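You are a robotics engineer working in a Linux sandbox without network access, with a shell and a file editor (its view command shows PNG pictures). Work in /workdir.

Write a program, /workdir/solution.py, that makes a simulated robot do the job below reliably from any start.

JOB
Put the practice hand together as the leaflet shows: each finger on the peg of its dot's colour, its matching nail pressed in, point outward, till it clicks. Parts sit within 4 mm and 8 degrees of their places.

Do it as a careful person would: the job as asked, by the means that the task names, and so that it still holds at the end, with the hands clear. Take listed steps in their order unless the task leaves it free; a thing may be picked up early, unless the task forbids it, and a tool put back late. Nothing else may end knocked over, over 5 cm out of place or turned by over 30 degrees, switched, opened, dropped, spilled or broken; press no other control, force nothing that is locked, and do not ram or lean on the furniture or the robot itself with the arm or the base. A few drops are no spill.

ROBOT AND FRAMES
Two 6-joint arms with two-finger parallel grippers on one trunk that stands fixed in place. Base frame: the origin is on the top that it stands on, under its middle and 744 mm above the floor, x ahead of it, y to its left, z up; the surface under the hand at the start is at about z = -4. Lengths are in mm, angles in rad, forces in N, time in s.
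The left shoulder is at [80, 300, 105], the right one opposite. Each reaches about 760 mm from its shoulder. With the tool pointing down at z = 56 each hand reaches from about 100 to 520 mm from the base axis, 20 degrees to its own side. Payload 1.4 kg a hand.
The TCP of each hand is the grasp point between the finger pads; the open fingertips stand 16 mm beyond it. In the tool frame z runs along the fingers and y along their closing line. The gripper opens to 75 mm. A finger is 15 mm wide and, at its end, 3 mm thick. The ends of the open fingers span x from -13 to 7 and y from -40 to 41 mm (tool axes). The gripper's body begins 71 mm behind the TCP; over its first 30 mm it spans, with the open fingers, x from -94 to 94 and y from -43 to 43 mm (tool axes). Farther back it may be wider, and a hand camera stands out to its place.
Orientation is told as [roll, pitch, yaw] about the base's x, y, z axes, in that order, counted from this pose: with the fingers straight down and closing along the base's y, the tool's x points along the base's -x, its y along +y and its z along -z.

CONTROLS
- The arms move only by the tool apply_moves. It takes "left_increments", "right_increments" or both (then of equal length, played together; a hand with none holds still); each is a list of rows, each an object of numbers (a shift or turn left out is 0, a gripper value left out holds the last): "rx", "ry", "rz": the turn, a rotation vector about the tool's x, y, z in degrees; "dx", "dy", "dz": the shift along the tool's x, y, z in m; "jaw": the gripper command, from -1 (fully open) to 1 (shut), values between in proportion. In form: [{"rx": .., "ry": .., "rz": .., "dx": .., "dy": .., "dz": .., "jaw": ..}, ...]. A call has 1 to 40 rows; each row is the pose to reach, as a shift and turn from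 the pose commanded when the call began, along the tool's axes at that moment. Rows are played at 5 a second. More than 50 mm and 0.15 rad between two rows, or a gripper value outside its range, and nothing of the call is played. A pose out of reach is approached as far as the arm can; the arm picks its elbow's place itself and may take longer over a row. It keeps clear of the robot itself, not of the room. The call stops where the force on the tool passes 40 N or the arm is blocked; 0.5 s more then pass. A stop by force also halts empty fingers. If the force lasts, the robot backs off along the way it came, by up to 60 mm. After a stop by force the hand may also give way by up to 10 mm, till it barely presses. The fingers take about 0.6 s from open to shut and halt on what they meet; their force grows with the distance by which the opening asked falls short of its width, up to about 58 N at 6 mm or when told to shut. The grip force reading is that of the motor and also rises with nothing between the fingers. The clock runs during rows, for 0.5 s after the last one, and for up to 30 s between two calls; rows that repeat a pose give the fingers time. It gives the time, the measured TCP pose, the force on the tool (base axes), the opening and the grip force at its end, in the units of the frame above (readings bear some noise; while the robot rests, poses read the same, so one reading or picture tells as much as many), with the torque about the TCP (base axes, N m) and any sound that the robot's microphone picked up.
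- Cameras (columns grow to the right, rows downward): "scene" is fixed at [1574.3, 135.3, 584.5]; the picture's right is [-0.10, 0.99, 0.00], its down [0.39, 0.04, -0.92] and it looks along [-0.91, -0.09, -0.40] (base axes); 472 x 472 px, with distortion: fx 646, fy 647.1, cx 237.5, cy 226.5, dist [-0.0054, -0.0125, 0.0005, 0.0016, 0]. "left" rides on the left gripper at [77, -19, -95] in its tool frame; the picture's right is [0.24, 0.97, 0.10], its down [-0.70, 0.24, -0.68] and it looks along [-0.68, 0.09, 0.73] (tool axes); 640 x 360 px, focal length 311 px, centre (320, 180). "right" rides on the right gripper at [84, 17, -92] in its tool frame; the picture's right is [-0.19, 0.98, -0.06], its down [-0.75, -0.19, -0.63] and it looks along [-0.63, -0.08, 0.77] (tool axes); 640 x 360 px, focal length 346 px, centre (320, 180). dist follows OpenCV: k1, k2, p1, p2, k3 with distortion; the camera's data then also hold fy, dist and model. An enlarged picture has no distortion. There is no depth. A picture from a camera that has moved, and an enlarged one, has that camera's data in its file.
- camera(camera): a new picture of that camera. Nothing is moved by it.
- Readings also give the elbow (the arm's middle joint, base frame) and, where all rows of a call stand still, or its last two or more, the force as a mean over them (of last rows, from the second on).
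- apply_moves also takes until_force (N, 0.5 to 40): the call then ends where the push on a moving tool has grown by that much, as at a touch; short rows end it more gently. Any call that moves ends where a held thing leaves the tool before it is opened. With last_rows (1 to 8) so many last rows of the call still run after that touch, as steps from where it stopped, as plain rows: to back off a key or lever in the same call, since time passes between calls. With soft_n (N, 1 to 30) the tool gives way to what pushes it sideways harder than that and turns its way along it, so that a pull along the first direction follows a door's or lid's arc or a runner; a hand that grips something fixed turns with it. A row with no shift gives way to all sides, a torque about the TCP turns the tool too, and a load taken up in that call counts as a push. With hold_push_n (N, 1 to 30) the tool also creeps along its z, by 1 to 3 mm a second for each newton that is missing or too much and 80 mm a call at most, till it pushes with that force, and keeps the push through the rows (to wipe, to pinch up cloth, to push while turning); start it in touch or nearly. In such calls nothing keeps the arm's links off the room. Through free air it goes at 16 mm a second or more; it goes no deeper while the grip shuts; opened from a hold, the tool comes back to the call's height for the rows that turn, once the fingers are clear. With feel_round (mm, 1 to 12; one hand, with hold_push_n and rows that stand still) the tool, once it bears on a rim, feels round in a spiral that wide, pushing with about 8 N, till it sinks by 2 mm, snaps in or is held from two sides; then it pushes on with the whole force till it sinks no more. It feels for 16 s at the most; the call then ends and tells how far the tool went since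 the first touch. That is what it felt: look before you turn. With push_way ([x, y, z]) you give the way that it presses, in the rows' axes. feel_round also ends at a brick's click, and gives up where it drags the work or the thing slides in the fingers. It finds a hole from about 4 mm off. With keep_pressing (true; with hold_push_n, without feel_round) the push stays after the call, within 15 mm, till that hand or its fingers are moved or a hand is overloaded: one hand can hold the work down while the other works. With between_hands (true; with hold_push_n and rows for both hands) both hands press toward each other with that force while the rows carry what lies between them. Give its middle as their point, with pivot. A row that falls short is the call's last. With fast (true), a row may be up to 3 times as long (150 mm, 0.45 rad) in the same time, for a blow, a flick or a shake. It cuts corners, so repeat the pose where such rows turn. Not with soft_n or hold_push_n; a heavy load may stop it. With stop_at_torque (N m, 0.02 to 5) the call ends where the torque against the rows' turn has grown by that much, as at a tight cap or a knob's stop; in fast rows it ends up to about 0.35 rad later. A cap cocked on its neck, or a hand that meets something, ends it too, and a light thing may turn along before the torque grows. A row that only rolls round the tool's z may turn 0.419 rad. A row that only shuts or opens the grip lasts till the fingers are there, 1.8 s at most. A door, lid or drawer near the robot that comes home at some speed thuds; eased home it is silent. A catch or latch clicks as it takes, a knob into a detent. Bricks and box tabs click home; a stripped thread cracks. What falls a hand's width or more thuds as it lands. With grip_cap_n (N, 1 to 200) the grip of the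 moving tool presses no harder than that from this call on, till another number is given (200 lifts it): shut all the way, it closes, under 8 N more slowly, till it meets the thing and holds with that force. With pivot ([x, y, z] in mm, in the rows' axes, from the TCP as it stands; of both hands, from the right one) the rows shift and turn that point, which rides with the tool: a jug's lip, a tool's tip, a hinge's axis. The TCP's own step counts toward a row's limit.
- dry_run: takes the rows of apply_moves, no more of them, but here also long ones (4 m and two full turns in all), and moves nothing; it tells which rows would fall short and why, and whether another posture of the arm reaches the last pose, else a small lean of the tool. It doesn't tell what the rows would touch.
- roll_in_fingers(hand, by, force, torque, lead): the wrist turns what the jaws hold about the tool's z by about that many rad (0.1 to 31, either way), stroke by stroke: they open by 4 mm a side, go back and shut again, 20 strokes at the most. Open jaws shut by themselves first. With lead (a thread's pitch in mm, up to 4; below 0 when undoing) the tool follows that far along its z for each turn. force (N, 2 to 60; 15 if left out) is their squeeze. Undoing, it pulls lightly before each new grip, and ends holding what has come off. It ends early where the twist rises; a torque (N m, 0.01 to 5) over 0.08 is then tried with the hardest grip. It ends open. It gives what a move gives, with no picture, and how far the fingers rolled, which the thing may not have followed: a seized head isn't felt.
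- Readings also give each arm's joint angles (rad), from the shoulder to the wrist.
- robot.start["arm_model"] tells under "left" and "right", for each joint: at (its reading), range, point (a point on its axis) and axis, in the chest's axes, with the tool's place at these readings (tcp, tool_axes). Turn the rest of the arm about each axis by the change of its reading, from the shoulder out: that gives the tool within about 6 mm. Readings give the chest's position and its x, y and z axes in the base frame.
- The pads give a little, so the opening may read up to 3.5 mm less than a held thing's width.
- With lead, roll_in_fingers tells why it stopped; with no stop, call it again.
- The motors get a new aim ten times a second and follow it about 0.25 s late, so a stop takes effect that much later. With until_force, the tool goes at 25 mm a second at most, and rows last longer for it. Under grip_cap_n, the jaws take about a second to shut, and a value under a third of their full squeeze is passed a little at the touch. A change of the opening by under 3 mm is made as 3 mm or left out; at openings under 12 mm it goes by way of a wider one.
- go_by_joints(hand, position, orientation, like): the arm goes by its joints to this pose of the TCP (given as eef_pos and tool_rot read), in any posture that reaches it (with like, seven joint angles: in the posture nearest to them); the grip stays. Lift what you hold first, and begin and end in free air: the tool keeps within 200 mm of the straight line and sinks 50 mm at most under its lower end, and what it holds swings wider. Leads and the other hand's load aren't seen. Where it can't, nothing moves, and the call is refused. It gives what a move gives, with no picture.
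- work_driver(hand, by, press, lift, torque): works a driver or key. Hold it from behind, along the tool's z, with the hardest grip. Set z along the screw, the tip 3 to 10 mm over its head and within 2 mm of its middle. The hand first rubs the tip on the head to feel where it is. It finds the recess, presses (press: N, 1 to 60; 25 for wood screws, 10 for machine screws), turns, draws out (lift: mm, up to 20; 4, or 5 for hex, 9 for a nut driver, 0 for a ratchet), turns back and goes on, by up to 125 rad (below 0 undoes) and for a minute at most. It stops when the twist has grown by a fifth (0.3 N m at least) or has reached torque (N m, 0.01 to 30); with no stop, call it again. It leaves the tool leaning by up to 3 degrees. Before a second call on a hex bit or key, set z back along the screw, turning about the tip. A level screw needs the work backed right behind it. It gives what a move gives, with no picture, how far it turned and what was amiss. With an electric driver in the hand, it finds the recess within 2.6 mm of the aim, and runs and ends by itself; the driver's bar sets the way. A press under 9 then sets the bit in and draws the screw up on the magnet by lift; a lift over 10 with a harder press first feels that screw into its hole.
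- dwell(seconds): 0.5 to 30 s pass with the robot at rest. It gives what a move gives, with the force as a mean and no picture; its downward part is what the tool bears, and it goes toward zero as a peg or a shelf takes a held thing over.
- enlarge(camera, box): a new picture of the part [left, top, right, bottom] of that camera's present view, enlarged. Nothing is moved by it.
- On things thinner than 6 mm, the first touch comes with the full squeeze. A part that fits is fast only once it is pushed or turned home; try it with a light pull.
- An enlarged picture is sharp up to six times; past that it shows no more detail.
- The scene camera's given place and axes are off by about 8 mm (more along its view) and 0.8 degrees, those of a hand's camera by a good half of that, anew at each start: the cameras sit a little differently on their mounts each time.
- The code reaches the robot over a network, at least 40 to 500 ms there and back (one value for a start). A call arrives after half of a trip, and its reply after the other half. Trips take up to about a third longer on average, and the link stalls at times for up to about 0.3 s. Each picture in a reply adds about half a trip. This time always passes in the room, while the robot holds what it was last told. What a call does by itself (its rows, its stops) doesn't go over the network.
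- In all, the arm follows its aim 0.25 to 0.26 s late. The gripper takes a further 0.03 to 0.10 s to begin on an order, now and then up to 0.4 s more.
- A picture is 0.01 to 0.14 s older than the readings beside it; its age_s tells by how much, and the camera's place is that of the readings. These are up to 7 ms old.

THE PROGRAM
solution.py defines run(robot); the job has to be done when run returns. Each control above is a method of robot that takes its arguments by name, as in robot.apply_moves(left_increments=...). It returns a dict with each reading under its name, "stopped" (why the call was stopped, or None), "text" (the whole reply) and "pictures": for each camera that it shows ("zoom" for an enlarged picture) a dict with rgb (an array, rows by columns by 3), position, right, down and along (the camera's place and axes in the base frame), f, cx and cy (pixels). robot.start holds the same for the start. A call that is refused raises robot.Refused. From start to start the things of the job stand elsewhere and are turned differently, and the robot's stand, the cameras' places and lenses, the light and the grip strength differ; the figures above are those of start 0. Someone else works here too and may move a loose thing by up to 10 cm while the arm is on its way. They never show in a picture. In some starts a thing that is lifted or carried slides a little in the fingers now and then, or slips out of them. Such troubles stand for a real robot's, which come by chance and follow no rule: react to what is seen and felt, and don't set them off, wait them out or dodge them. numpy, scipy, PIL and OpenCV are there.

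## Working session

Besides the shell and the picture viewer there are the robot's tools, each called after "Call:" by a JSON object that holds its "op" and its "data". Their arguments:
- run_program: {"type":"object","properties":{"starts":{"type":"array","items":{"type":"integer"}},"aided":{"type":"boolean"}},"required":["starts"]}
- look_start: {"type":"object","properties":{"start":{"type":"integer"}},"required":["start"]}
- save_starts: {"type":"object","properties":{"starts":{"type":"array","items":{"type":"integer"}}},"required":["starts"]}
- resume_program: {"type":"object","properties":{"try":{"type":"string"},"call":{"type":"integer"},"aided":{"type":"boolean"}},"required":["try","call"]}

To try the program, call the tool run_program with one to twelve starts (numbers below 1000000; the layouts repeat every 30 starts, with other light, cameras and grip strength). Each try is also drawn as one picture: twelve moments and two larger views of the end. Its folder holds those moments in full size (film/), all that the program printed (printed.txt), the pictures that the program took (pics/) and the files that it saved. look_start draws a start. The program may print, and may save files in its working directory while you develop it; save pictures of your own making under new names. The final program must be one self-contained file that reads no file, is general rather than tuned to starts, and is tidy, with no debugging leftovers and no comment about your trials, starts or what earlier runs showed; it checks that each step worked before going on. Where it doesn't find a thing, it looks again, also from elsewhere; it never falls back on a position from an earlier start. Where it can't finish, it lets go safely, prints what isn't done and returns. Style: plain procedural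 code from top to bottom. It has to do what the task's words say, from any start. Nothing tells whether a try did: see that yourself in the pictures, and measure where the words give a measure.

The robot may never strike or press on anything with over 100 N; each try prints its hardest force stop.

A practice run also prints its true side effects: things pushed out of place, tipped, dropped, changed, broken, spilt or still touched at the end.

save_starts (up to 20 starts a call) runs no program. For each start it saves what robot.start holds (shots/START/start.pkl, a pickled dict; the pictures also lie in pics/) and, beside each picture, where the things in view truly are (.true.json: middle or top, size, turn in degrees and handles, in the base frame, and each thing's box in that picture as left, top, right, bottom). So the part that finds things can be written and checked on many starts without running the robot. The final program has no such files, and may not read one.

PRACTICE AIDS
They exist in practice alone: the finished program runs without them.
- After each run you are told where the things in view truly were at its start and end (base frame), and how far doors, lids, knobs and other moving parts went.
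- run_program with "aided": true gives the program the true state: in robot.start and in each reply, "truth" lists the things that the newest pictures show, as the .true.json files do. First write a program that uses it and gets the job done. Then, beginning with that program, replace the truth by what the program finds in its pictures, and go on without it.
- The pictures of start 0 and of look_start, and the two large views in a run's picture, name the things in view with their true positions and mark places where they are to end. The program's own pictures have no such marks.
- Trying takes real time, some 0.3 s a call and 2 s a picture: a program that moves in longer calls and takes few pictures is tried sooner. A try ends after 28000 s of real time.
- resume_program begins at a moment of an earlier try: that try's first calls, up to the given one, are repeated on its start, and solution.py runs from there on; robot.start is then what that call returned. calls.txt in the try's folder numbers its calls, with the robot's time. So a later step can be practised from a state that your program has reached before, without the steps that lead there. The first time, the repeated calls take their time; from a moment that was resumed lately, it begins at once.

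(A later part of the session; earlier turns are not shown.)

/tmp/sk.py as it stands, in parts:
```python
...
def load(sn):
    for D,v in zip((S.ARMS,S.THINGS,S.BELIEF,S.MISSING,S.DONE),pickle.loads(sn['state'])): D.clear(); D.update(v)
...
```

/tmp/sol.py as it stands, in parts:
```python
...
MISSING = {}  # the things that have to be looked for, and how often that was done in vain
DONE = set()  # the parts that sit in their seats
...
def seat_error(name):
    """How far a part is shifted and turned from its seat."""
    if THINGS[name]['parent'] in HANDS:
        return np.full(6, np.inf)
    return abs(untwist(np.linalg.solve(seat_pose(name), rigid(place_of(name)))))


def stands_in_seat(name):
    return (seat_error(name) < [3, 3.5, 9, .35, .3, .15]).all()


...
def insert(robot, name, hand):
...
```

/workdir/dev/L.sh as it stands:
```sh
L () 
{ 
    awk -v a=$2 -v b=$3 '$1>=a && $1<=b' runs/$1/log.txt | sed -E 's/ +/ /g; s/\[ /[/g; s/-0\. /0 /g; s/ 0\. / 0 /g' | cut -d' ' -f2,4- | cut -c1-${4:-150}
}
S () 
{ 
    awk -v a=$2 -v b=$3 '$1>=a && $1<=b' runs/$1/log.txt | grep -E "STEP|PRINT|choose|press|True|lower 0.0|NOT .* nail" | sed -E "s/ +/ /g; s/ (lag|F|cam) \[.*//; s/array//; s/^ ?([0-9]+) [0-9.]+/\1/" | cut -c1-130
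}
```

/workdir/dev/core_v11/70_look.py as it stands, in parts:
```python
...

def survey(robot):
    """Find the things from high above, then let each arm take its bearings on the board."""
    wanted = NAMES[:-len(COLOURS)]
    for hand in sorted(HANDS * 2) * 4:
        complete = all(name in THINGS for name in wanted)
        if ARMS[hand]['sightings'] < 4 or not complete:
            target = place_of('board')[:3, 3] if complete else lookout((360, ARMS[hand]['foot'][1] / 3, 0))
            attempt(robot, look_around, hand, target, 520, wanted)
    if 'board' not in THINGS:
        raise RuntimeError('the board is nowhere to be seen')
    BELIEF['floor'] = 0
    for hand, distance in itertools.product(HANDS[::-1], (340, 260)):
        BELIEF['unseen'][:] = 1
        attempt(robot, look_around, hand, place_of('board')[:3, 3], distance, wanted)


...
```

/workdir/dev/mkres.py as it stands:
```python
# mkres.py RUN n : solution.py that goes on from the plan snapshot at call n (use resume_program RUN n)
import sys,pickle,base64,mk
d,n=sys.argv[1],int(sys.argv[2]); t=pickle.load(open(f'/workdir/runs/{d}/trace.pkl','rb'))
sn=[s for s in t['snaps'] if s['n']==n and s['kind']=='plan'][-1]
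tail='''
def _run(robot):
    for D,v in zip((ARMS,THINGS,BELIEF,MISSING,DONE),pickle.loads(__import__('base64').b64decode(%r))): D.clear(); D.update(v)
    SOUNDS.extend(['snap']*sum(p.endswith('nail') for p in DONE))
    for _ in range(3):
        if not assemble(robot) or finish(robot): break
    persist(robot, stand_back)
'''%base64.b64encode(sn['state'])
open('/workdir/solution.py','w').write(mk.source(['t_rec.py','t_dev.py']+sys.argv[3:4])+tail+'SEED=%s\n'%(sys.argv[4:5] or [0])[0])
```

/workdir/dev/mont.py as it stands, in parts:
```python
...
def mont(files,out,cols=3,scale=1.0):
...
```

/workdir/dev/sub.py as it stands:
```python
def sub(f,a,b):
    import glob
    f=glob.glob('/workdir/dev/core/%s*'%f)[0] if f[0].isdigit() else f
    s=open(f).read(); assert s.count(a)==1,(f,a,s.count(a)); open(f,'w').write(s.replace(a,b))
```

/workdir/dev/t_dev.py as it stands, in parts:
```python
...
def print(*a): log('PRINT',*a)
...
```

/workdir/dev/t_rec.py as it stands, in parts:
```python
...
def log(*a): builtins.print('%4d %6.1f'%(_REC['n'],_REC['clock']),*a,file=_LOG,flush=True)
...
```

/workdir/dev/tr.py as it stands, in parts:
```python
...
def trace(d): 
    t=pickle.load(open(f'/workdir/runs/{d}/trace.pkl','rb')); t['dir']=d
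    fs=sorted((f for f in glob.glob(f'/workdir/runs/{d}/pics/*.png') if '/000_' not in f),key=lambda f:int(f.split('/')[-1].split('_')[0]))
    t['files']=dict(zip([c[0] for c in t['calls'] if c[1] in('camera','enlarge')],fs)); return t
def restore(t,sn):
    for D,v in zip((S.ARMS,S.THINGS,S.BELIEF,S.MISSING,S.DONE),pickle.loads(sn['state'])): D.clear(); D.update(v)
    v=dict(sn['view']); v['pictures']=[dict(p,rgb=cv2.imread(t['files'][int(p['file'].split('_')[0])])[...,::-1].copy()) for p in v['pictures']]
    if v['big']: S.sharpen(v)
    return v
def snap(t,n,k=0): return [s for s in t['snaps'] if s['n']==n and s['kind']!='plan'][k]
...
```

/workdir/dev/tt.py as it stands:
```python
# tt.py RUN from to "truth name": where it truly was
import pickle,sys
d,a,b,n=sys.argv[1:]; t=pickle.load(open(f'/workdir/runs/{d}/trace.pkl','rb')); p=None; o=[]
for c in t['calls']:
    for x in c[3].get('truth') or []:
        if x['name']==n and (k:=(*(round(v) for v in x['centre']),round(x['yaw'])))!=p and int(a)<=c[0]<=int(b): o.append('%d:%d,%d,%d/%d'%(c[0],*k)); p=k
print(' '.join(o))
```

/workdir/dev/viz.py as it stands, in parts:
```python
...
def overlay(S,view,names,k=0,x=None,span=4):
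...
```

```bash
cd /workdir/dev && python3 - <<'E'
from tr import *
t=trace('040_start224'); ims=[]
for n,k in ((556,0),(573,0),(578,0),(588,0)):
    sn=snap(t,n,k); v=restore(t,sn); p=v['pictures'][0]
    ims+=[p['rgb'].copy(),viz.overlay(S,v,['red nail'],0)]
mont(ims,'/workdir/pics/m.png',2,0.9)
E
cat core/45_search.py
```

```text
# ---------------------------------------------------------------- finding things by their colours

ALIKE = {'jaw': 'black', 'dim': 'black', 'white': 'grey', 'slot': 'skin'}
KIND = np.array([PAINTS.index(ALIKE.get(paint, paint)) for paint in PAINTS])
VIVID, HIDDEN = [PAINTS.index(colour) for colour in COLOURS], len(PAINTS)
DULL = [PAINTS.index(paint) for paint in ('table', 'black', 'jaw', 'grey', 'dim', 'white')]
ON_TABLE, FALLEN = [60, 60, .2, .002, .002, .3], [60, 60, .5, .05, .1, .3]  # how unsure a new find's pose is
FLOORS = {None: 0.0, 'board': PLATE_TOP, 'holder': 5.1}  # what a part may lie on, and its height
# A thing is looked for at patches of one paint: their middles on the thing, and their areas in mm2.
MARKS = {'board': [(-14, 57, 35)], 'holder': [(0, 0, 5)], 'leaflet': [on_leaflet(126, 70), on_leaflet(-20, 70)]}
AREAS = {'board': (3000, 20000), 'holder': (5000, 30000), 'leaflet': (400, 8000),
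         'finger': (500, 6000), 'nail': (60, 1200)}


def sharpen(view):
    """Join a view's enlarged pictures into one large picture with the colours of the whole."""
    whole = view['pictures'][0]
    large = dict(f=3 * whole['f'], middle=3 * whole['middle'] + 1, size=3 * whole['size'])
    rgb = cv2.resize(whole['rgb'], None, fx=3, fy=3)
    large['rgb'] = rgb.copy()
    for tile in view['pictures'][1:]:
        zoom = large['f'] / tile['f']
        paste = np.c_[zoom * np.eye(2), large['middle'] - zoom * tile['middle']]
        part, cover = (cv2.warpAffine(image, paste, rgb.shape[1::-1])
                       for image in (tile['rgb'], np.full(tile['rgb'].shape[:2], 255, np.uint8)))
        part, inside = part[cover == 255], cover == 255
        large['rgb'][inside] = np.minimum(part * np.median((rgb[inside] + 1.0) / (part + 1.0), axis=0), 255)
    view['pictures'] = [large]
    view['kinds'] = kinds_seen(view)
    return view


def nearest_tone(tone, known):
    return np.argmax(tone @ known.T - (known ** 2).sum(1) / 2, axis=-1)


def kinds_seen(view):
    """The kind of paint that each pixel shows, in the light that the table tells. The jaws hide some.

    Colours are told by their hue, which holds in shade too, and dull paints also by their brightness.
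    """
    picture = view['pictures'][0]
    tone = tones(cv2.GaussianBlur(picture['rgb'], (0, 0), 1.0))
    some, table = tone[::8, ::8].reshape(-1, 3), TONE[0]
    for _ in range(4):
        table = np.average(some, 0, np.exp(-(((some - table) / [.1, .07, .3]) ** 2).sum(1)) + 1e-9)
    glossy = tones(np.array([PAINT[colour] for colour in COLOURS]) * 0.8 + 62)
    known = np.vstack([TONE, glossy]) + np.float32((table - TONE[0]) * [.5, .3, 1])
    known[0] = table
    kinds = np.r_[KIND, VIVID][nearest_tone(tone[..., :2], known[:, :2])]
    kinds = np.where(np.isin(kinds, DULL), KIND[DULL][nearest_tone(tone, known[DULL])], kinds)
    return blot_out(view, kinds.astype(np.uint8), HANDS, KIND)


def blot_out(view, kinds, names, which, border=1):
    """A copy of a view's kinds of paint in which the pieces of some kinds of these things are hidden."""
    picture, cover = view['pictures'][0], np.zeros_like(kinds)
    for _, piece, _, uv, depth in pieces_shown(picture, scene_of(view, names)):
        if KIND[piece['paint']] in which:
            hull = cv2.convexHull(np.clip(uv, -20000, 20000).astype(np.int32))
            cv2.fillConvexPoly(cover, hull, 1)
            cv2.polylines(cover, [hull], True, 1, int(2 * border * picture['f'] / max(depth.mean(), 100)) + 1)
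    return np.where((cover > 0) & np.isin(kinds, which), HIDDEN, kinds).astype(np.uint8)


def kinds_at(view, uv):
    return cv2.remap(view['kinds'], uv.astype(np.float32), None, cv2.INTER_NEAREST, borderValue=HIDDEN)


def overview(robot, hand):
    """A view that is sharp all over, for finding things."""
    view = take_view(robot, hand)
    measure(view, [hand])
    size = view['pictures'][0]['size']
    for tile in itertools.product((1, 3, 5), repeat=2):
        enlarge(robot, view, size * tile / 6, size[1] / 6)
    return sharpen(view)


def telling(name, kinds):
    """The kinds of paint as they count for finding a thing: to a part, black and grey are just ground."""
    return kinds * ~np.isin(kinds, [PAINTS.index('black'), PAINTS.index('grey')]) if name in PARTS else kinds


def pattern(name, lie):
    """Points on and around a thing that lies like this, seen from above, and their kinds of paint."""
    lens, above = dict(f=2000, middle=np.full(2, 500), size=np.full(2, 1000)), DOWN @ at(z=-2000)
    bodies = [(SHAPES[name][0], above @ lie)]
    bodies += [(SHAPES[other][0], above @ lie @ np.linalg.solve(place_of(name), place_of(other)))
               for other in riders(name) if other != name]
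    corners = pixels(lens, moved(above @ lie, corners_of(name)))
    step = max(np.ptp(corners, axis=0).max() / 90, 1)
    low, high = corners.min(0) - 12 * step, corners.max(0) + 12 * step
    grid = np.stack(np.meshgrid(*map(np.arange, low, high, (step, step))), -1)
    paint, owner, depth = first_hits(lens, grid.reshape(-1, 2), pieces_shown(lens, bodies))
    points = moved(np.linalg.inv(above), rays(lens, grid.reshape(-1, 2)) * np.minimum(depth, 2000)[:, None])
    away = cv2.distanceTransform((owner < 0).astype(np.uint8).reshape(grid.shape[:2]), cv2.DIST_L2, 3).ravel()
    kinds = telling(name, KIND[paint])
    groups = np.where(np.isin(kinds, VIVID), VIVID[0], kinds)
    usable = (owner >= 0) | ((away > 5 / step) & (away < 5 / step + 5) & (name != 'leaflet'))
    members = [np.flatnonzero(usable & (groups == group)) for group in np.unique(groups)]
    picks = [CHANCE.choice(group, 80) for group in members if len(group) * step ** 2 > 40]
    return points[picks, :], kinds[np.array(picks)]


def likeness(view, points, kinds, spots):
    """How well a pattern fits a view at each of some spots: x, y, z, yaw and size."""
    flat = (points[..., 0] + 1j * points[..., 1]).ravel() * np.exp(1j * spots[:, 3:4])
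    world = np.stack([flat.real, flat.imag, points[..., 2].ravel() + 0 * flat.real], -1) * spots[:, None, 4:]
    uv = pixels(view['pictures'][0], moved(np.linalg.inv(camera_pose(view)), world + spots[:, None, :3]))
    seen = kinds_at(view, uv).reshape(-1, *kinds.shape)
    shares = (seen == kinds).mean(2) / np.maximum((seen != HIDDEN).mean(2), 0.6)
    return (shares + 0.05).prod(1) ** (1 / len(kinds)) - 0.05


def blobs(view, name, kind, areas):
    """The patches of a kind of paint that may be this thing: their pixel and what lies under them."""
    picture, camera = view['pictures'][0], camera_pose(view)
    mask = cv2.morphologyEx((view['kinds'] == kind).astype(np.uint8), cv2.MORPH_OPEN, np.ones((3, 3)))
    _, _, stats, middles = cv2.connectedComponentsWithStats(mask)
    fall = np.maximum(-rays(picture, middles) @ camera[2, :3], 0.01)
    area = stats[:, cv2.CC_STAT_AREA] * (camera[2, 3] / picture['f']) ** 2 / fall ** 3
    middles = middles[(area > areas[0]) & (area < areas[1])]
    large = [other for other in THINGS if other not in PARTS and name in PARTS]
    plates = [(pieces[:1], T) for pieces, T in scene_of(view, large)]
    under = [(large + [None])[owner] for owner in first_hits(picture, middles, pieces_shown(picture, plates))[1]]
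    return [(middle, floor) for middle, floor in zip(middles, under) if floor in FLOORS]


def best_spot(view, model, spots, spread):
    """Breed spots from those where a pattern fits best. Gives the best one and how well it fits."""
    for shrink in (1, 1, 1, 0.8, 0.6, 0.4, 0.3, 0.2, 0):
        scores = likeness(view, *model, spots)
        best = spots[np.argsort(-scores)[:5]]
        spots = np.vstack([best, CHANCE.normal(np.repeat(best, 20, axis=0), spread * shrink)])
        if scores.max() < 0.5 - 0.4 * shrink:
            break
    return best[0], scores.max()


def lies(name, parent):
    """The poses in which a thing may rest on a top, or lean on what stands there, the usual one first."""
    if name not in PARTS:
        return [np.eye(4)]
    if name.endswith('finger'):
        tumbles = [turn(1, quarters * np.pi / 2) for quarters in range(4)]
    else:
        tumbles = [turn(0, 0.26)] + [turn(1, roll) for roll in (np.pi, 0.72, -0.72, np.pi / 2, -np.pi / 2)]
        tumbles += [turn(0, pitch) for pitch in (0.6, 0.95, -0.5) if parent]
    rests = [at(z=-moved(T, skin_of(name))[:, 2].min()) @ T for T in tumbles]
    return [at(z=STAND_FLOOR - FLOORS[parent])] * (parent == 'holder') + rests


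def likely_places(view, name, fallen):
    """Where a view may show a thing, the likeliest first: what it lies on, its pose, and how unsure that is."""
    colour, sort = name.split()[0], name.split()[-1]
    camera, size = camera_pose(view), size_of(name)
    spread = np.array([4, 4, 0, 0.1, 0.01] if name in PARTS else [14, 14, 0, 0.1, 0.02])
    kind = PAINTS.index({'nail': colour, 'holder': 'grey'}.get(sort, 'skin'))
    view = dict(view, kinds=telling(name, view['kinds']))
    if fallen:
        known = [other for other in THINGS if not MISSING.keys() & carriers(other)]
        view['kinds'] = blot_out(view, view['kinds'], known, [kind, PAINTS.index('skin')], 2)
    patches, places = blobs(view, name, kind, AREAS[sort]), []
    for parent in dict.fromkeys(floor for _, floor in patches):
        for number, lie in enumerate(lies(name, parent)[:None if fallen else 1]):
            model, marks = pattern(name, lie), moved(lie, MARKS.get(name) or [middle_of(name)])
            doubt = np.multiply(FALLEN, [1, 1, 6, 3, 3, 1]) if fallen and parent else FALLEN if number else ON_TABLE
            for middle in (middle for middle, floor in patches if floor == parent):
                way, spots = camera[:3, :3] @ rays(view['pictures'][0], middle[None])[0], []
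                for mark, yaw in itertools.product(marks, np.arange(36) * np.pi / 18):
                    mark = moved(at(z=FLOORS[parent], yaw=yaw), mark) * size
                    x, y, _ = camera[:3, 3] + way * (mark[2] - camera[2, 3]) / way[2] - mark
                    if name != 'leaflet' or np.sin(np.arctan2(y, x) - yaw) > 0.3:  # it faces the robot
                        spots.append([x, y, FLOORS[parent] * size, yaw, size])
                spot, score = best_spot(view, model, np.array(spots), spread)
                for flip in (0, np.pi) if name in PARTS else (0,):
                    T = at(*spot[:4]) @ scaled(size) @ at(*marks[0], flip) @ at(*-marks[0]) @ lie
                    places.append((score, parent, T, doubt))
    least = 0.45 if fallen else 0.7 if name == 'holder' else 0.58
    places = [place for place in places if place[0] > least and np.linalg.norm(place[2][:3, 3]) < 950]
    places.sort(key=lambda place: -place[0])
    places = [place[1:] for place in places[:20 if fallen else 6]]
    return places_in_seat(name) + places if fallen and seat_of(name)[0] in THINGS else places


def places_in_seat(name):
    """How a part may stand in its seat: home, proud of it, or tipped over its front rim."""
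    return [(seat_of(name)[0], seat_pose(name) @ at(z=z) @ turn(0, pitch) @ scaled(size_of(name)),
             [.5, 10 * tilt, 2, tilt, tilt / 2, .03])
            for z, pitch, tilt in ((0, 0, .04), (3, 0.1, .15), (5, 0.55, .15), (6, 0.9, .15))]


def places_leaning(name):
    """How a part may lie where it is believed, if something holds it rolled to one side."""
    parent, middle, skin = THINGS[name]['parent'], middle_of(name), skin_of(name)
    poses = [place_of(name) @ at(*middle) @ turn(1, roll) @ at(*-middle) for roll in (0, -0.45, 0.45, -0.9, 0.9)]
    poses = [at(z=FLOORS[parent] * size_of(name) - moved(T, skin)[:, 2].min()) @ T for T in poses]
    return [(parent, T, [4, 4, 1, .1, .25, .1]) for T in poses]


def places_in_jaws(name):
    """How a held part may sit now: as believed, or squared up between the jaws, by its width or its height."""
    hand, local = THINGS[name]['parent'], local_pose(name)
    middle, along = moved(local, middle_of(name) * size_of(name) + 2.5 * UP * name.endswith('nail')), local[:3, 1]
    pivot = middle + along * (along @ ((0, 0, 11) - middle))
    poses = [local]
    for axis in np.vstack([local[:3, ::2].T, -local[:3, ::2].T]):
        if axis[1] > 0.3:
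            square = unit(np.cross(axis, (0, 1, 0)) + 1e-9) * np.arccos(min(axis[1], 1))
            poses += [twist([*pivot * (1, 0, 1), 0, swing, 0]) @ twist([0, 0, 0, *square]) @ at(*-pivot) @ local
                      for swing in (0, -0.35, 0.35)]
    slid = [(hand, place_of(hand) @ T @ scaled(size_of(name)), [4, .7, 4, .1, .15, .08]) for T in poses]
    return [(hand, place_of(name), None)] + slid


def paints_on(view, name, x):
    """The paints that a thing should show at pixels all over it, and the kinds of paint seen there."""
    picture, bodies = view['pictures'][0], scene_of(view, dict.fromkeys([name, *THINGS]), x)
    corners = pixels(picture, moved(bodies[0][1], corners_of(name)))
    uv = np.stack(np.meshgrid(*np.linspace(corners.min(0), corners.max(0), 90).T), -1)
    shown = pieces_shown(picture, bodies if name in PARTS else bodies[:1])
    paint, owner, _ = first_hits(picture, uv.reshape(-1, 2), shown)
    return paint[owner == 0], kinds_at(view, uv).ravel()[owner == 0]


def buried(view, name, x):
    """Would a nail's shell lie inside of something?"""
    room = dict(surroundings(view['hand'], [name, 'holder', *MISSING]), floor=-np.inf)
    shell = moved(place_of(name, x), SHAPES[name][0][0]['corners'])
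    return gap(room, np.c_[shell, np.zeros(len(shell))]) < -2.5


def misfit(view, name, x):
    """How much of a part shows the wrong colour, or inf if it cannot be there or what shows is another thing.

    The holder has to show most of its nails, and a finger its own dot or, rolled over, its whole body.
    """
    paint, seen = paints_on(view, name, x)
    if name not in PARTS:
        shows = [(seen == PAINTS.index(colour)).sum() > 15 for colour in COLOURS
                 if THINGS.get(colour + ' nail', dict(parent='holder'))['parent'] == name == 'holder']
        return np.inf if sum(shows) < len(shows) / 2 else 0
    colour, finger = PAINTS.index(name.split()[0]), name.endswith('finger')
    own, foreign = seen == colour, np.isin(seen, VIVID) & (seen != colour)
    wrong = (own != (paint == colour)) * (5 if finger else 2) + 10 * foreign
    upright = rigid(place_of(name, x))[2, 2] > 0.8
    wrong[seen == HIDDEN] = 4 * (finger and not upright)
    share = wrong.sum() / max((seen != HIDDEN).sum(), 1)
    another = own.sum() < foreign.sum() + 20 if upright else share > 0.3
    return np.inf if (another if finger else buried(view, name, x)) else share


def choose(view, name, places):
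    """Fit a thing to a view from each of some places, and believe the best fit if it is good enough.

    A place without a spread refines the present belief. A later place has to fit clearly better.
    """
    belief, things = dict(BELIEF), dict(THINGS)
    best = -np.inf, belief, things
    for parent, T, spread in places:
        BELIEF.update(x=belief['x'].copy(), cov=belief['cov'].copy())
        local = rigid(np.linalg.solve(place_of(parent), T) if parent else T)
        if spread is not None:
            put(name, parent, local, spread)
        guess = BELIEF['x'].copy()
        guess[BELIEF['slot'][name]] = untwist(np.linalg.solve(THINGS[name]['local'], local))
        x, cov, shares = fit(view, [name], 5 if name in PARTS else 20, guess)
        share = shares.get(name, 0) - 0.05 * (spread is not None)
        wrong = 0 if parent in HANDS else misfit(view, name, x)
        if share > enough(name) and share - wrong > best[0] + 0.01:
            best = share - wrong, dict(x=x, cov=cov), dict(THINGS)
        THINGS.clear()
        THINGS.update(things)
    BELIEF.update(best[1])
    THINGS.update(best[2])
    return best[2] is not things


def find(view, name):
    """Look for a thing all over a view. A part that has gone missing may lie any way up."""
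    if name in MISSING:
        fallen = name in PARTS and (name in THINGS or MISSING[name] > 3)
        return choose(view, name, likely_places(view, name, fallen))
    places = [(None, place_of(name), None)] * (name == 'holder')
    for parent, T, spread in likely_places(view, name, False):
        shifts = np.linalg.norm(moved(T - place_of(name), corners_of(name)), axis=1)
        unmoved = parent == THINGS[name]['parent'] and shifts.max() < doubt_of(view, name) + 3
        if np.linalg.norm((T - place_of(name))[:3, 3]) < 250:
            places.append((parent, T, None if unmoved else spread))
    return choose(view, name, places)
```

View /workdir/pics/m.png

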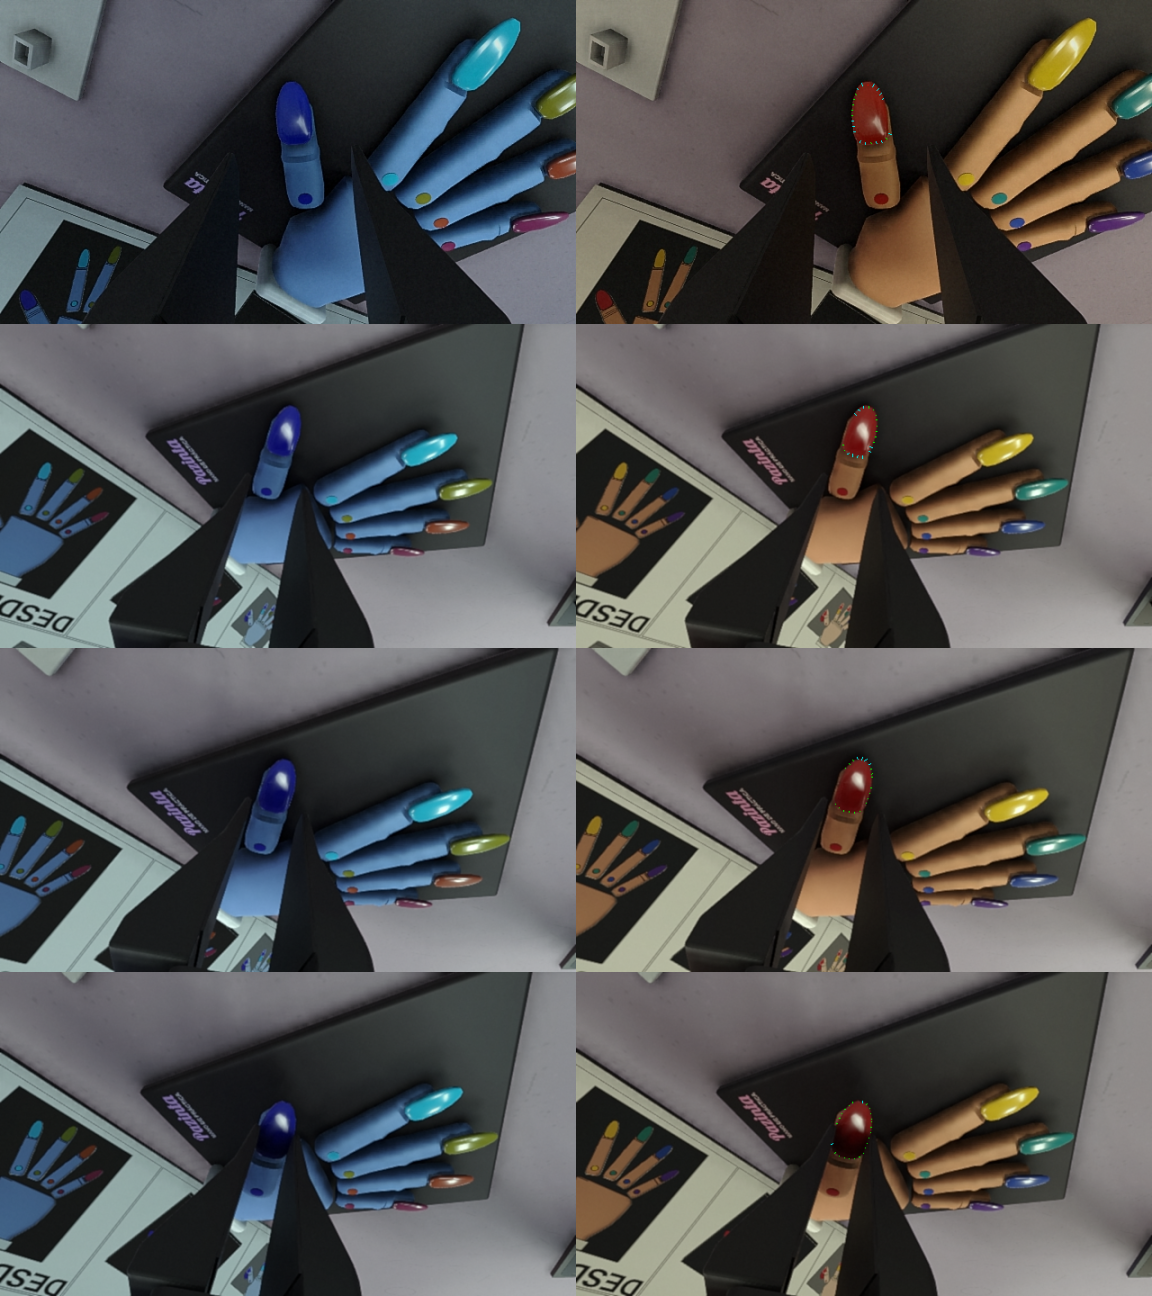

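```bash
cd /workdir && grep -E "STEP pick .* nail .* finger$" runs/0[23]*/log.txt runs/04*/log.txt | sed -E 's/runs.//; s/.log.txt//; s/ +/ /g' | cut -c1-120 | tail -30; echo; grep -hE "find . .* nail True .*finger'" runs/03[0-7]*/log.txt runs/04*/log.txt | sed -E 's/ +/ /g' | cut -c1-130 | tail; echo; grep -E "STEP push_home .* nail" runs/03[3-7]*/log.txt runs/04*/log.txt | sed -E 's/runs.//; s/.log.txt//; s/ +/ /g' | cut -c1-120 | tail -32
```

```text
040_start224: 568 803.1 STEP pick red nail left [ 0. -2.7 7.5] p-16 r0 k0 t red finger

 638 767.9 find r red nail True ren:54 ('red finger', array([ 317., -104., 23., 7., -2., -37.]))
 659 802.4 find r red nail True ren:48 ('red finger', array([ 318., -104., 24., 18., -5., -37.]))
 680 836.5 find r red nail True ren:36 ('red finger', array([ 318., -104., 25., 19., -6., -37.]))
 509 607.1 find r blue nail True bln:42 ('blue finger', array([ 323., -61., 25., 10., -15., -106.]))
 701 756.5 find r red nail True ren:58 ('red finger', array([413., -28., 21., 5., -1., -40.]))
 743 807.1 find r red nail True ren:54 ('red finger', array([412., -29., 19., -0., -1., -38.]))
 779 851.2 find r red nail True ren:9 ('red finger', array([413., -30., 21., 6., -1., -37.]))
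 516 529.2 find l blue nail True bln:19 ('blue finger', array([ 309., 150., 20., -4., -1., -112.]))
 568 803.1 find r red nail True ren:60 ('red finger', array([326., -59., 27., 26., -11., -39.]))
 655 813.7 find l red nail True ren:36 ('red finger', array([422., 13., 19., -0., -0., 60.]))

034_start172: 564 1121.0 STEP push_home blue nail left [0.15 0.12 1.2 0.01 0.02 0.01]
035_start182: 603 630.8 STEP push_home purple nail left [0.38 0.24 1.15 0.01 0.01 0.02]
035_start184: 638 767.9 STEP push_home red nail left [0.1 0.04 3.74 0.12 0. 0.01]
035_start184: 659 802.4 STEP push_home red nail left [0.11 1.66 5.13 0.32 0.01 0.01]
035_start184: 680 836.5 STEP push_home red nail right [0.16 1.67 5.46 0.34 0.01 0.02]
035_start186: 573 618.9 STEP push_home purple nail right [0.05 0.08 0.56 0.01 0. 0.04]
035_start186: 646 711.3 STEP push_home red nail right [0.09 0. 0.71 0. 0. 0.02]
035_start210: 543 617.7 STEP push_home teal nail left [0.02 0.41 0.96 0. 0.01 0.03]
036_start191: 627 605.1 STEP push_home purple nail left [0.51 0.16 1.28 0.01 0.01 0.02]
036_start193: 490 583.8 STEP push_home blue nail right [0.15 0.74 1.83 0.03 0.01 0.02]
036_start193: 509 607.1 STEP push_home blue nail right [0.18 0.87 4.78 0.26 0.03 0.01]
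036_start198: 575 609.6 STEP push_home purple nail left [0.03 0.02 1.07 0.01 0. 0.04]
036_start198: 664 714.8 STEP push_home red nail left [0.18 0.22 0.92 0. 0. 0.03]
036_start198: 701 756.5 STEP push_home red nail right [0.02 0.13 3.03 0.09 0.02 0.02]
036_start198: 743 807.1 STEP push_home red nail left [0.16 0.1 0.69 0. 0. 0.01]
036_start198: 779 851.2 STEP push_home red nail left [0.21 0.44 2.57 0.11 0.03 0. ]
036_start201: 765 915.8 STEP push_home red nail left [0.44 0.02 0.55 0. 0.01 0.02]
037_start203: 579 600.0 STEP push_home purple nail left [0.19 0.14 0.97 0. 0. 0. ]
037_start206: 453 462.4 STEP push_home blue nail left [0.31 0.21 0.98 0.01 0.01 0.02]
037_start206: 483 489.8 STEP push_home blue nail right [2.98 1.23 1. 0.18 0.1 0.06]
037_start206: 516 529.2 STEP push_home blue nail left [1.22 0.11 1.04 0.01 0.01 0.07]
037_start208: 557 621.2 STEP push_home purple nail left [0.05 0.15 1.03 0.01 0. 0.02]
037_start209: 517 530.6 STEP push_home red nail left [0.09 0.12 0.82 0. 0.01 0.04]
037_start212: 528 478.8 STEP push_home blue nail right [0.12 0.05 1.47 0.01 0.01 0.01]
037_start212: 644 602.9 STEP push_home purple nail left [0.05 0.17 0.77 0.01 0. 0.03]
037_start216: 491 594.6 STEP push_home blue nail right [0.19 0.02 1.04 0.01 0. 0.05]
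037_start216: 602 745.3 STEP push_home purple nail right [0.33 0.14 0.86 0.01 0.01 0. ]
040_start221: 610 734.8 STEP push_home purple nail left [0.06 0.06 1.13 0. 0. 0.03]
040_start228: 582 607.3 STEP push_home purple nail left [0.08 0.27 1.15 0. 0. 0.05]
040_start231: 460 563.0 STEP push_home blue nail left [0.31 0.21 0.97 0.01 0.01 0.04]
040_start231: 620 775.7 STEP push_home red nail left [0.42 0.18 0.53 0. 0.01 0.02]
040_start231: 655 813.7 STEP push_home red nail right [0.18 0.03 1.15 0. 0. 0.01]
```

```bash
cd /workdir && . dev/L.sh; L 040_start226 505 565 170 | grep -v -E "measure . (bob|hoh|lel|tef|blf|yef|puf|ref|ten|yen|pun|ren|rir)"; python3 dev/tt.py 040_start226 505 640 "blue false nail" | head; L 040_start220 462 535 170 | grep -v -E "measure . (bob|hoh|lel|tef|blf|yef|puf|ref|ten|yen|pun|ren|rir)"; python3 dev/tt.py 040_start220 462 540 "blue false nail"
```

```text
505 SEATED teal nail [-0.1 -0.2 0.7 0.1 0.5 -0.4] 1
505 STEP pick blue nail right [0. -2.4 5.9] p0 r0 k0 t holder
509 measure r bln:97 cam [0 0.1 0.1] [-0.3 -0.9 0 0. 0 0.3]
512 lower 18.0 +0 [-0.1 -0.3 0.3] [-0.1 -0.1 0.1] lag [1. 10. -7. 4. 1. 3.]
514 measure r bln:100 cam [0. 0.1 -0.1] [0.1 -0.1 0 0 0. 0 ]
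521 lower 0.0 +4 [-0.1 0.4 -1.1] [0 0.1 0 ] lag [-3. 2. -5. 3. 1. 3.]
525 measure r bln:97 cam [0 0 -0.] [0.2 -0.3 0.2 0.6 -0.7 0 ]
525 STEP set_down blue nail right [-0.1 -2.3 4.5] p0 r0 k0 t [431. -257. 1. 15. -2. -14.]
528 measure r bln:97 cam [0. 0 -0.] [0. -0.1 0.1 -0.2 -0.5 0.1]
531 lower 2.0 +0 [-0.2 0.3 -1.2] [0. 0.2 -0.2] lag [0. 13. -14. 7. 5. 1.]
532 press 1 0.1 [-0.2 0.5 0.1] [0 0.2 -0.1] F [-0.4, -0.2, 3.2] 12.8 rel [-95.3 -104.9 -18.7 10.6 -13.5 -104.3]
536 measure r bln:26 NOT blue nail cam [0. 0 0.] [0. 0 0. 0 0. -0.]
536 PRINT the blue nail is not where it was
536 STEP look_for blue nail 0
548 find r holder True hoh:84 (None, array([319., -359., -0., 0., -0., 79.]))
548 find r blue nail True bln:38 (None, array([430., -257., 1., -2., -41., -5.]))
548 STEP pick blue nail right [-0.2 -2.5 6.5] p-8 r-20 k0 t None
552 measure r bln:100 cam [0. 0.1 0.1] [-0.1 -1.8 0 -0.1 0.2 -0.4]
555 lower 18.0 +0 [-0.9 0.4 -0.1] [0.1 0.1 -0.1] lag [-7. 14. -11. 5. 7. 2.]
557 measure r bln:98 cam [0 0 0.] [-0.1 -0.1 0.1 0.2 0 0.2]
560 lower 0.0 +0 [0.3 -0.9 0.2] [-0.1 -0.3 0.1] lag [-3. 10. -6. 3. 4. 3.]
561 press 2 -0.2 [-0.2 0.6 -0.2] [-0.2 -0.4 -0.2] F [0.1, 0.3, 2.0] 21.5 rel 
562 TEXT ['stopped in row 2 (right hand): the force on the tool passed its limit at 40 N (the readings are from after the stop); the commanded pose is now the measured on
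562 PRINT the right arm stopped: stopped in row 2 (right hand): the force on the tool passed its limit at 40 N (the readings are from after the stop); the commanded pose 
564 STEP look_for blue nail 0
505:343,-384,8/-101 523:342,-384,43/-101 526:427,-265,35/-14 527:426,-265,35/-14 529:426,-264,10/-14 530:428,-263,1/-14 531:429,-262,-5/-14 534:426,-261,-5/-6 562:430,-258,1/164 563:428,-261,28/162 564:428,-262,28/162 565:383,-304,-4/-75 589:384,-304,-4/-76 590:381,-304,30/-76 594:417,42,268/-46 610:418,41,268/-47 613:255,15,46/-37 614:255,14,21/-37 615:255,14,13/-37 616:254,16,6/-37 617:255,16,2/-37 618:246,18,-4/-30
463 measure r bln:98 cam [-0.1 -0.1 0 ] [-1. -0.3 0 0. 0 0.4]
466 lower 18.0 +0 [-0.3 -1. 0.4] [0 0.2 0.2] lag [6. -8. 7. -10. -1. -1.]
468 measure r bln:75 cam [-0.1 -0.4 -0.1] [-0.5 2.2 0 0 0 0.4]
477 lower 0.0 +6 [-0.4 1.3 -1.8] [-0.1 0 -0.1] lag [0 -2. -15. 11. -5. -2.]
477 PRINT something is in the way of the right hand
478 STEP look_for blue nail 0
490 find r blue nail True bln:41 ('holder', array([610., -269., 7., -6., 1., -73.]))
490 STEP pick blue nail right [0. -2.9 8.1] p32 r0 k0 t holder
494 measure r bln:99 cam [-0.1 -0.1 0 ] [-1.3 0.8 5.8 5.3 1.4 1.6]
497 lower 18.0 +0 [-0.5 -1.1 -0.6] [0. 0.1 -0.2] lag [0. -8. 3. -7. 2. -1.]
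499 measure r bln:97 cam [0.1 0 0. ] [1.5 -0.5 -0.1 0 0.1 -0.1]
504 lower 0.0 +2 [-0.2 0 0. ] [-0.2 -0.2 0.1] lag [2. 7. 3. -3. -6. -3.]
508 measure r bln:67 NOT blue nail cam [0. 0 0.] [0. 0 0. 0 0 -0.]
508 choose blue nail True [-0.2 -3.4 6.2] p32 r0 k0 t
508 STEP set_down blue nail right [-0.2 -3.4 6.2] p32 r0 k0 t [372. -273. 1. 15. -1. -11.]
511 measure r bln:91 cam [0 0 -0.] [0.1 -0.1 0.2 0.5 -1.1 0.1]
514 lower 2.0 +0 [-0.1 -0.2 -0.1] [-0.2 0 -0.1] lag [0. 0 10. -14. -5. -4.]
515 press 1 0.1 [-0.3 0 0.2] [0. -0.2 -0.1] F [1.3, -1.6, 3.9] 13.7 rel [-110.9 230.9 -18.3 6.4 -18.3 -138.9]
519 measure r bln:70 NOT blue nail cam [0. 0 0.] [0. 0 0. 0 0 0.]
519 PRINT the blue nail is not where it was
519 STEP look_for blue nail 0
531 find r blue nail True bln:65 (None, array([371., -273., 1., 15., -1., -11.]))
531 STEP pick blue nail right [0. -2.6 7.4] p-16 r0 k0 r None
535 measure r bln:99 cam [-0.1 0 0 ] [0.7 0.1 0 0 0. 0.2]
462:610,-266,14/-71 505:611,-267,14/-71 506:611,-267,46/-71 509:379,-279,38/-11 512:377,-279,16/-11 513:375,-279,7/-11 514:376,-279,1/-11 515:376,-279,-1/-11
```

```bash
cd /workdir && python3 - <<'E'
import pickle,glob,numpy as np,sys,re
sys.path.insert(0,'dev')
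np.set_printoptions(precision=1,suppress=True,linewidth=200)
for d in sorted(glob.glob('runs/03[2-7]_*')+glob.glob('runs/040_*')):
    try: t=pickle.load(open(d+'/trace.pkl','rb'))
    except Exception: continue
    C={c[0]:c for c in t['calls']}; log=open(d+'/log.txt').read().split('\n')
    for i,l in enumerate(log):
        m=re.match(r'\s*(\d+) .*STEP set_down (\w+) nail (\w+) \[(.*?)\] p(\S+) r(\S+)',l)
        if not m or abs(int(m[6]))>12: continue
        pr=[x for x in log[i:i+8] if 'press 1 ' in x]
        if not pr: continue
        n=int(pr[0].split()[0]); h=m[3]
        def tr(k):
            for x in C[k][3].get('truth') or []:
                if x['name']==m[2]+' false nail': return np.r_[x['centre'],x['yaw']]
            return np.full(4,np.nan)
        after=[x for x in log[i:i+9] if 'measure' in x and int(x.split()[0])>n][0]
        T=[C[k][3].get('tool') for k in(n,n+1,n+2)]
        side=[(np.linalg.inv(T[0])@X@[0,0,16,1])[:3] for X in T[1:]]
        d1,d2=tr(n+1)-tr(n),tr(n+2)-tr(n+1)
        bad='NOT' in after
        if bad or abs(d1[3])>2 or abs(d2[3])>2: print(d[5:],n,m[2],h[0],np.array(m[4].split(),float),'p'+m[5],'r'+m[6],'open',d1,'withdraw',d2,'tool',*side,after.split()[4],C[n][3][h+'_grip_width'],C[n+1][3][h+'_grip_width'])
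        else: print('.',end='')
E
```

```text
.034_start172 35 teal r [ 0.1 -2.2  5.4] p0 r0 open [-1.  3. -1.  4.] withdraw [0. 0. 0. 0.] tool [ 1.9 -0.7 17.2] [-11.6  -1.7 -14.3] ten:43 13.2 22.3
..........035_start190 567 yellow r [-0.4 -2.6  9.5] p31 r0 open [0. 0. 0. 0.] withdraw [0. 0. 0. 0.] tool [-0.   0.1 16. ] [-23.7   0.2  -9.1] yen:72 13.9 22.9
...............040_start220 515 blue r [-0.2 -3.4  6.2] p32 r0 open [0. 0. 0. 0.] withdraw [0. 0. 0. 0.] tool [ 0.7  0.2 16.5] [-26.1   2.3  -7. ] bln:70 13.7 22.3
....040_start226 532 blue r [-0.1 -2.3  4.5] p0 r0 open [0. 0. 0. 0.] withdraw [-3.  1.  0.  8.] tool [ 1.   1.2 18.6] [ -6.4   4.4 -14.1] bln:26 12.8 21.8
....
```

```bash
cd /workdir/dev && python3 - <<'E'
from sub import sub
sub('80','(seat_error(name) < [3, 3.5, 9, .35, .3, .15]).all()','(seat_error(name) < [3, 4, 9, .65, .3, .15]).all()')
sub('90','''        DONE.difference_update([part for part in DONE if not stands_in_seat(part)])
''','''        DONE.difference_update([part for part in DONE if not stands_in_seat(part) or MISSING.get(part, 0) > 1])
''')
E
python3 mkres.py 040_start224 568; python3 - <<'E'
s=open('/workdir/dev/core/70_look.py').read(); print(s[s.index('def survey'):])
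E
```

```text
def survey(robot):
    """Find the things from high above, then let each arm take its bearings on the board."""
    wanted = NAMES[:-len(COLOURS)]
    for hand in sorted(HANDS * 2) * 4:
        complete = all(name in THINGS for name in wanted)
        if ARMS[hand]['sightings'] < 4 or not complete:
            target = place_of('board')[:3, 3] if complete else lookout((360, ARMS[hand]['foot'][1] / 3, 0))
            attempt(robot, look_around, hand, target, 520, wanted)
    if 'board' not in THINGS:
        raise RuntimeError('the board is nowhere to be seen')
    BELIEF['floor'] = 0
    for hand, distance in itertools.product(HANDS[::-1], (340, 260)):
        BELIEF['unseen'][:] = 1
        attempt(robot, look_around, hand, place_of('board')[:3, 3], distance, wanted)


def miss(name, why='the %s is not where it was'):
    MISSING.setdefault(name, 0)
    raise RuntimeError(why % name)


def look_for(robot, name):
    """Look once more for a missing thing: first where it was believed, then ever farther around that."""
    count, clues = MISSING[name], [name] + ['holder'] * name.endswith('nail') + ['board']
    last = next(place_of(other)[:3, 3] for other in clues if other in THINGS)
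    if count == 0:
        BELIEF['unseen'][:] = 1
    if count == 3 and 'holder' in clues:
        MISSING.setdefault('holder', 0)
    MISSING[name] += 1
    target = last if count < 3 else lookout(last)
    hand = nearest_hand(CHANCE.normal(target, 100 * min(count, 2)))
    names = sorted(NAMES, key=lambda other: other in PARTS and other in MISSING)
    look_around(robot, hand, target, (260, 340, 220, 400)[count % 4], names)
```

Call:
{"op": "resume_program", "data": {"try": "040_start224", "call": 568, "aided": true}}

```text
start 224: the program ran to its end; ended at 1320 s after 275 calls; force stops 0; side effects: none; picture: runs/041_start224/film.png
truly, at the start (base frame, mm): practice hand board middle [317.0, 25.0, 22.0], turned -92.0 degrees; practice thumb middle [378.0, 174.0, 5.0], turned 102.0 degrees; practice index finger middle [287.0, 287.0, 5.0], turned -38.0 degrees; practice middle finger middle [273.0, 179.0, 5.0], turned 79.0 degrees; practice ring finger middle [85.0, 53.0, 5.0], turned 28.0 degrees; practice little finger middle [376.0, 340.0, 5.0], turned -140.0 degrees; yellow false nail middle [387.0, -184.0, 13.0], turned -82.0 degrees; blue false nail middle [356.0, -239.0, 13.0], turned -82.0 degrees; nail holder middle [320.0, -219.0, 4.0], turned -82.0 degrees; leaflet middle [576.0, 64.0, 131.0], turned -79.0 degrees
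truly, at the end (base frame, mm): practice hand board middle [317.0, 25.0, 22.0], turned -92.0 degrees; practice thumb middle [342.0, -40.0, 17.0], turned -38.0 degrees; practice index finger middle [280.0, -8.0, 17.0], turned -72.0 degrees; practice middle finger middle [268.0, 26.0, 17.0], turned -87.0 degrees; practice ring finger middle [276.0, 60.0, 17.0], turned -101.0 degrees; practice little finger middle [297.0, 89.0, 17.0], turned -118.0 degrees; red false nail middle [323.0, -64.0, 20.0], turned -39.0 degrees; yellow false nail middle [241.0, -21.0, 19.0], turned -73.0 degrees; teal false nail middle [221.0, 23.0, 19.0], turned -87.0 degrees; blue false nail middle [234.0, 68.0, 19.0], turned -101.0 degrees; purple false nail middle [268.0, 104.0, 19.0], turned -117.0 degrees; nail holder middle [319.0, -220.0, 4.0], turned -82.0 degrees
10 done 275 calls 479 s
```

```bash
cd /workdir && . dev/L.sh; L 041_start224 0 300 170 | grep -E "STEP|PRINT|TEXT|press|find . red nail|SEATED|measure . ren:.* bob" | sed -E 's/ cam \[[^]]*\]//; s/ bob:.*pun:[0-9]+//' | cut -c1-150; python3 dev/tt.py 041_start224 0 300 "red false nail"
```

```text
0 STEP push_home red nail left [0.17 0.86 6.95 0.49 0.02 0 ]
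5 measure l ren:62 bob:98 tef:100 ref:83 yef:100 ten:95 yen:83 NOT red nail [0. 0 0 0. 0.1 0 ]
5 PRINT the red nail is not where it was
6 STEP look_for red nail 0
19 find r red nail True ren:48 ('red finger', array([326., -58., 26., 23., -7., -40.]))
19 STEP push_home red nail left [0.01 1.01 5.89 0.41 0.03 0.01]
25 measure l ren:98 [-0.1 -0.2 -0.2 0 0 0 ]
28 PRINT a place is out of the left arm's reach
29 STEP look_for red nail 0
41 find r red nail True ren:31 ('red finger', array([326., -59., 26., 21., -8., -40.]))
41 STEP push_home red nail left [0.13 1.32 5.44 0.39 0.01 0.02]
46 measure l ren:100 [0 -0.3 -0.3 -0.2 0.4 -0.1]
62 PRINT the jaws have missed the red nail
63 STEP look_for red nail 0
76 find r red nail True ren:27 ('red finger', array([327., -60., 28., 17., -3., -38.]))
76 STEP push_home red nail left [1.03 1.86 7.53 0.29 0.05 0.02]
82 measure l ren:88 bob:98 tef:100 ref:53 yef:92 ten:95 yen:83 [0.5 -1. -3.1 -2.2 0 -0.4]
82 PRINT the red finger is not where it was
83 STEP look_for board 0
95 STEP push_home red nail left [1.39 1.83 4.12 0.25 0.05 0.01]
100 measure l ren:91 [-0.3 -0.3 -0.2 0.1 -1.1 -0.7]
103 PRINT a place is out of the left arm's reach
104 STEP look_for red nail 0
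117 find r red nail True ren:10 ('red finger', array([329., -59., 27., 16., -3., -38.]))
117 STEP push_home red nail left [0.44 1.28 6.09 0.3 0.07 0.02]
123 measure l ren:77 bob:98 tef:100 ref:100 yef:98 ten:95 yen:71 [0.1 -0.6 -2.3 -2.3 -0.9 -0.6]
126 PRINT a place is out of the left arm's reach
127 STEP look_for red nail 0
139 find r red nail True ren:20 ('red finger', array([329., -60., 28., 28., -7., -38.]))
139 STEP push_home red nail left [0.3 1.01 7.22 0.51 0.07 0.03]
144 measure l ren:100 [0.1 0.1 0.1 -0.6 -0.2 -0.4]
147 PRINT a place is out of the left arm's reach
148 STEP look_for red nail 0
160 find r red nail True ren:53 ('red finger', array([328., -60., 27., 20., -4., -38.]))
160 STEP push_home red nail left [0.11 1.1 6.1 0.36 0.06 0.03]
165 measure l ren:93 bob:98 tef:100 ref:90 yef:92 ten:92 yen:90 [0.1 -0.6 -2.6 -5.3 0.1 -0.2]
181 PRINT the jaws have missed the red nail
182 STEP look_for red nail 0
194 find r red nail True ren:23 ('red finger', array([328., -60., 26., 16., 1., -40.]))
194 STEP push_home red nail left [0.08 1.28 5.13 0.27 0.12 0.06]
199 measure l ren:68 NOT red nail [0.1 0 0. 0 0.2 0 ]
199 PRINT the red nail is not where it was
200 STEP look_for red nail 0
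212 find r red nail True ren:10 ('red finger', array([328., -59., 27., 21., -1., -39.]))
212 STEP push_home red nail left [0.58 1.39 6. 0.36 0.11 0.03]
217 measure l ren:73 bob:100 tef:93 ref:92 yef:100 ten:94 yen:89 [0.2 -0.6 -2.1 -7.6 3.6 -0.7]
220 PRINT a place is out of the left arm's reach
221 STEP look_for red nail 0
233 find r red nail True ren:45 ('red finger', array([327., -59., 26., 14., 3., -40.]))
233 STEP push_home red nail right [0.43 1.16 5.67 0.23 0.12 0.03]
237 measure r ren:84 [0.3 -0.4 -1.4 -2.6 1.7 -0.4]
250 press 0 3.6 [0.7 1.1 3.5] [-0.1 -1.1 0.6] F [-2.6, -3.5, 3.3] 17.4 rel [-0.2 1.4 3.6 1.1 0.4 -0.4]
251 press 4 3.0 [1. 0.4 3. ] [0.2 -0.5 0.3] F [-0.1, -0.1, 7.1] 17.4 rel [0.6 1. 3.1 0.5 0 -0.3]
252 press 11 2.2 [0.3 -0.5 2.2] [0.3 -0.1 0.1] F [-1.2, -2.9, 13.3] 17.4 rel [0.6 -0.2 2.2 0.1 -0.2 -0.3]
253 press 18 -0.8 [-0.3 -3.8 -0.7] [0.4 0.7 0.2] F [-0.1, -1.2, 18.4] 17.4 rel [2.2 -3.3 -0.8 -0.7 -0.2 -0.4]
254 TEXT ['heard: snap'] None
254 press 24 -8.8 [-3.5 -6.8 -8.7] [0.3 2. 0.2] F [1.2, -0.2, 21.1] 17.4 snap rel [1.7 -7.8 -8.9 -2. -0.1 -0.3]
256 press 2 -0.0 [0.9 -0.4 0 ] [0.1 0 0.1] F [-0.2, -0.7, 3.4] 17.4 rel [1. 0.3 0 0. -0.1 -0.1]
261 measure r ren:86 [0.3 0.1 0.7 0.1 0.4 -0.6]
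261 SEATED red nail [0.3 0.1 0.7 0.1 0.4 -0.6] 5
261 STEP inspect [-0.7 -0.7 1. -0.9 1.9]
274 STEP stand_back [-0.9 -1. 0.7 -0.7 2. ]
4:321,-63,20/-41 62:324,-64,21/-39 181:323,-64,22/-41 182:323,-64,22/-40 250:324,-63,23/-40 253:324,-64,23/-39 254:323,-64,20/-39
```

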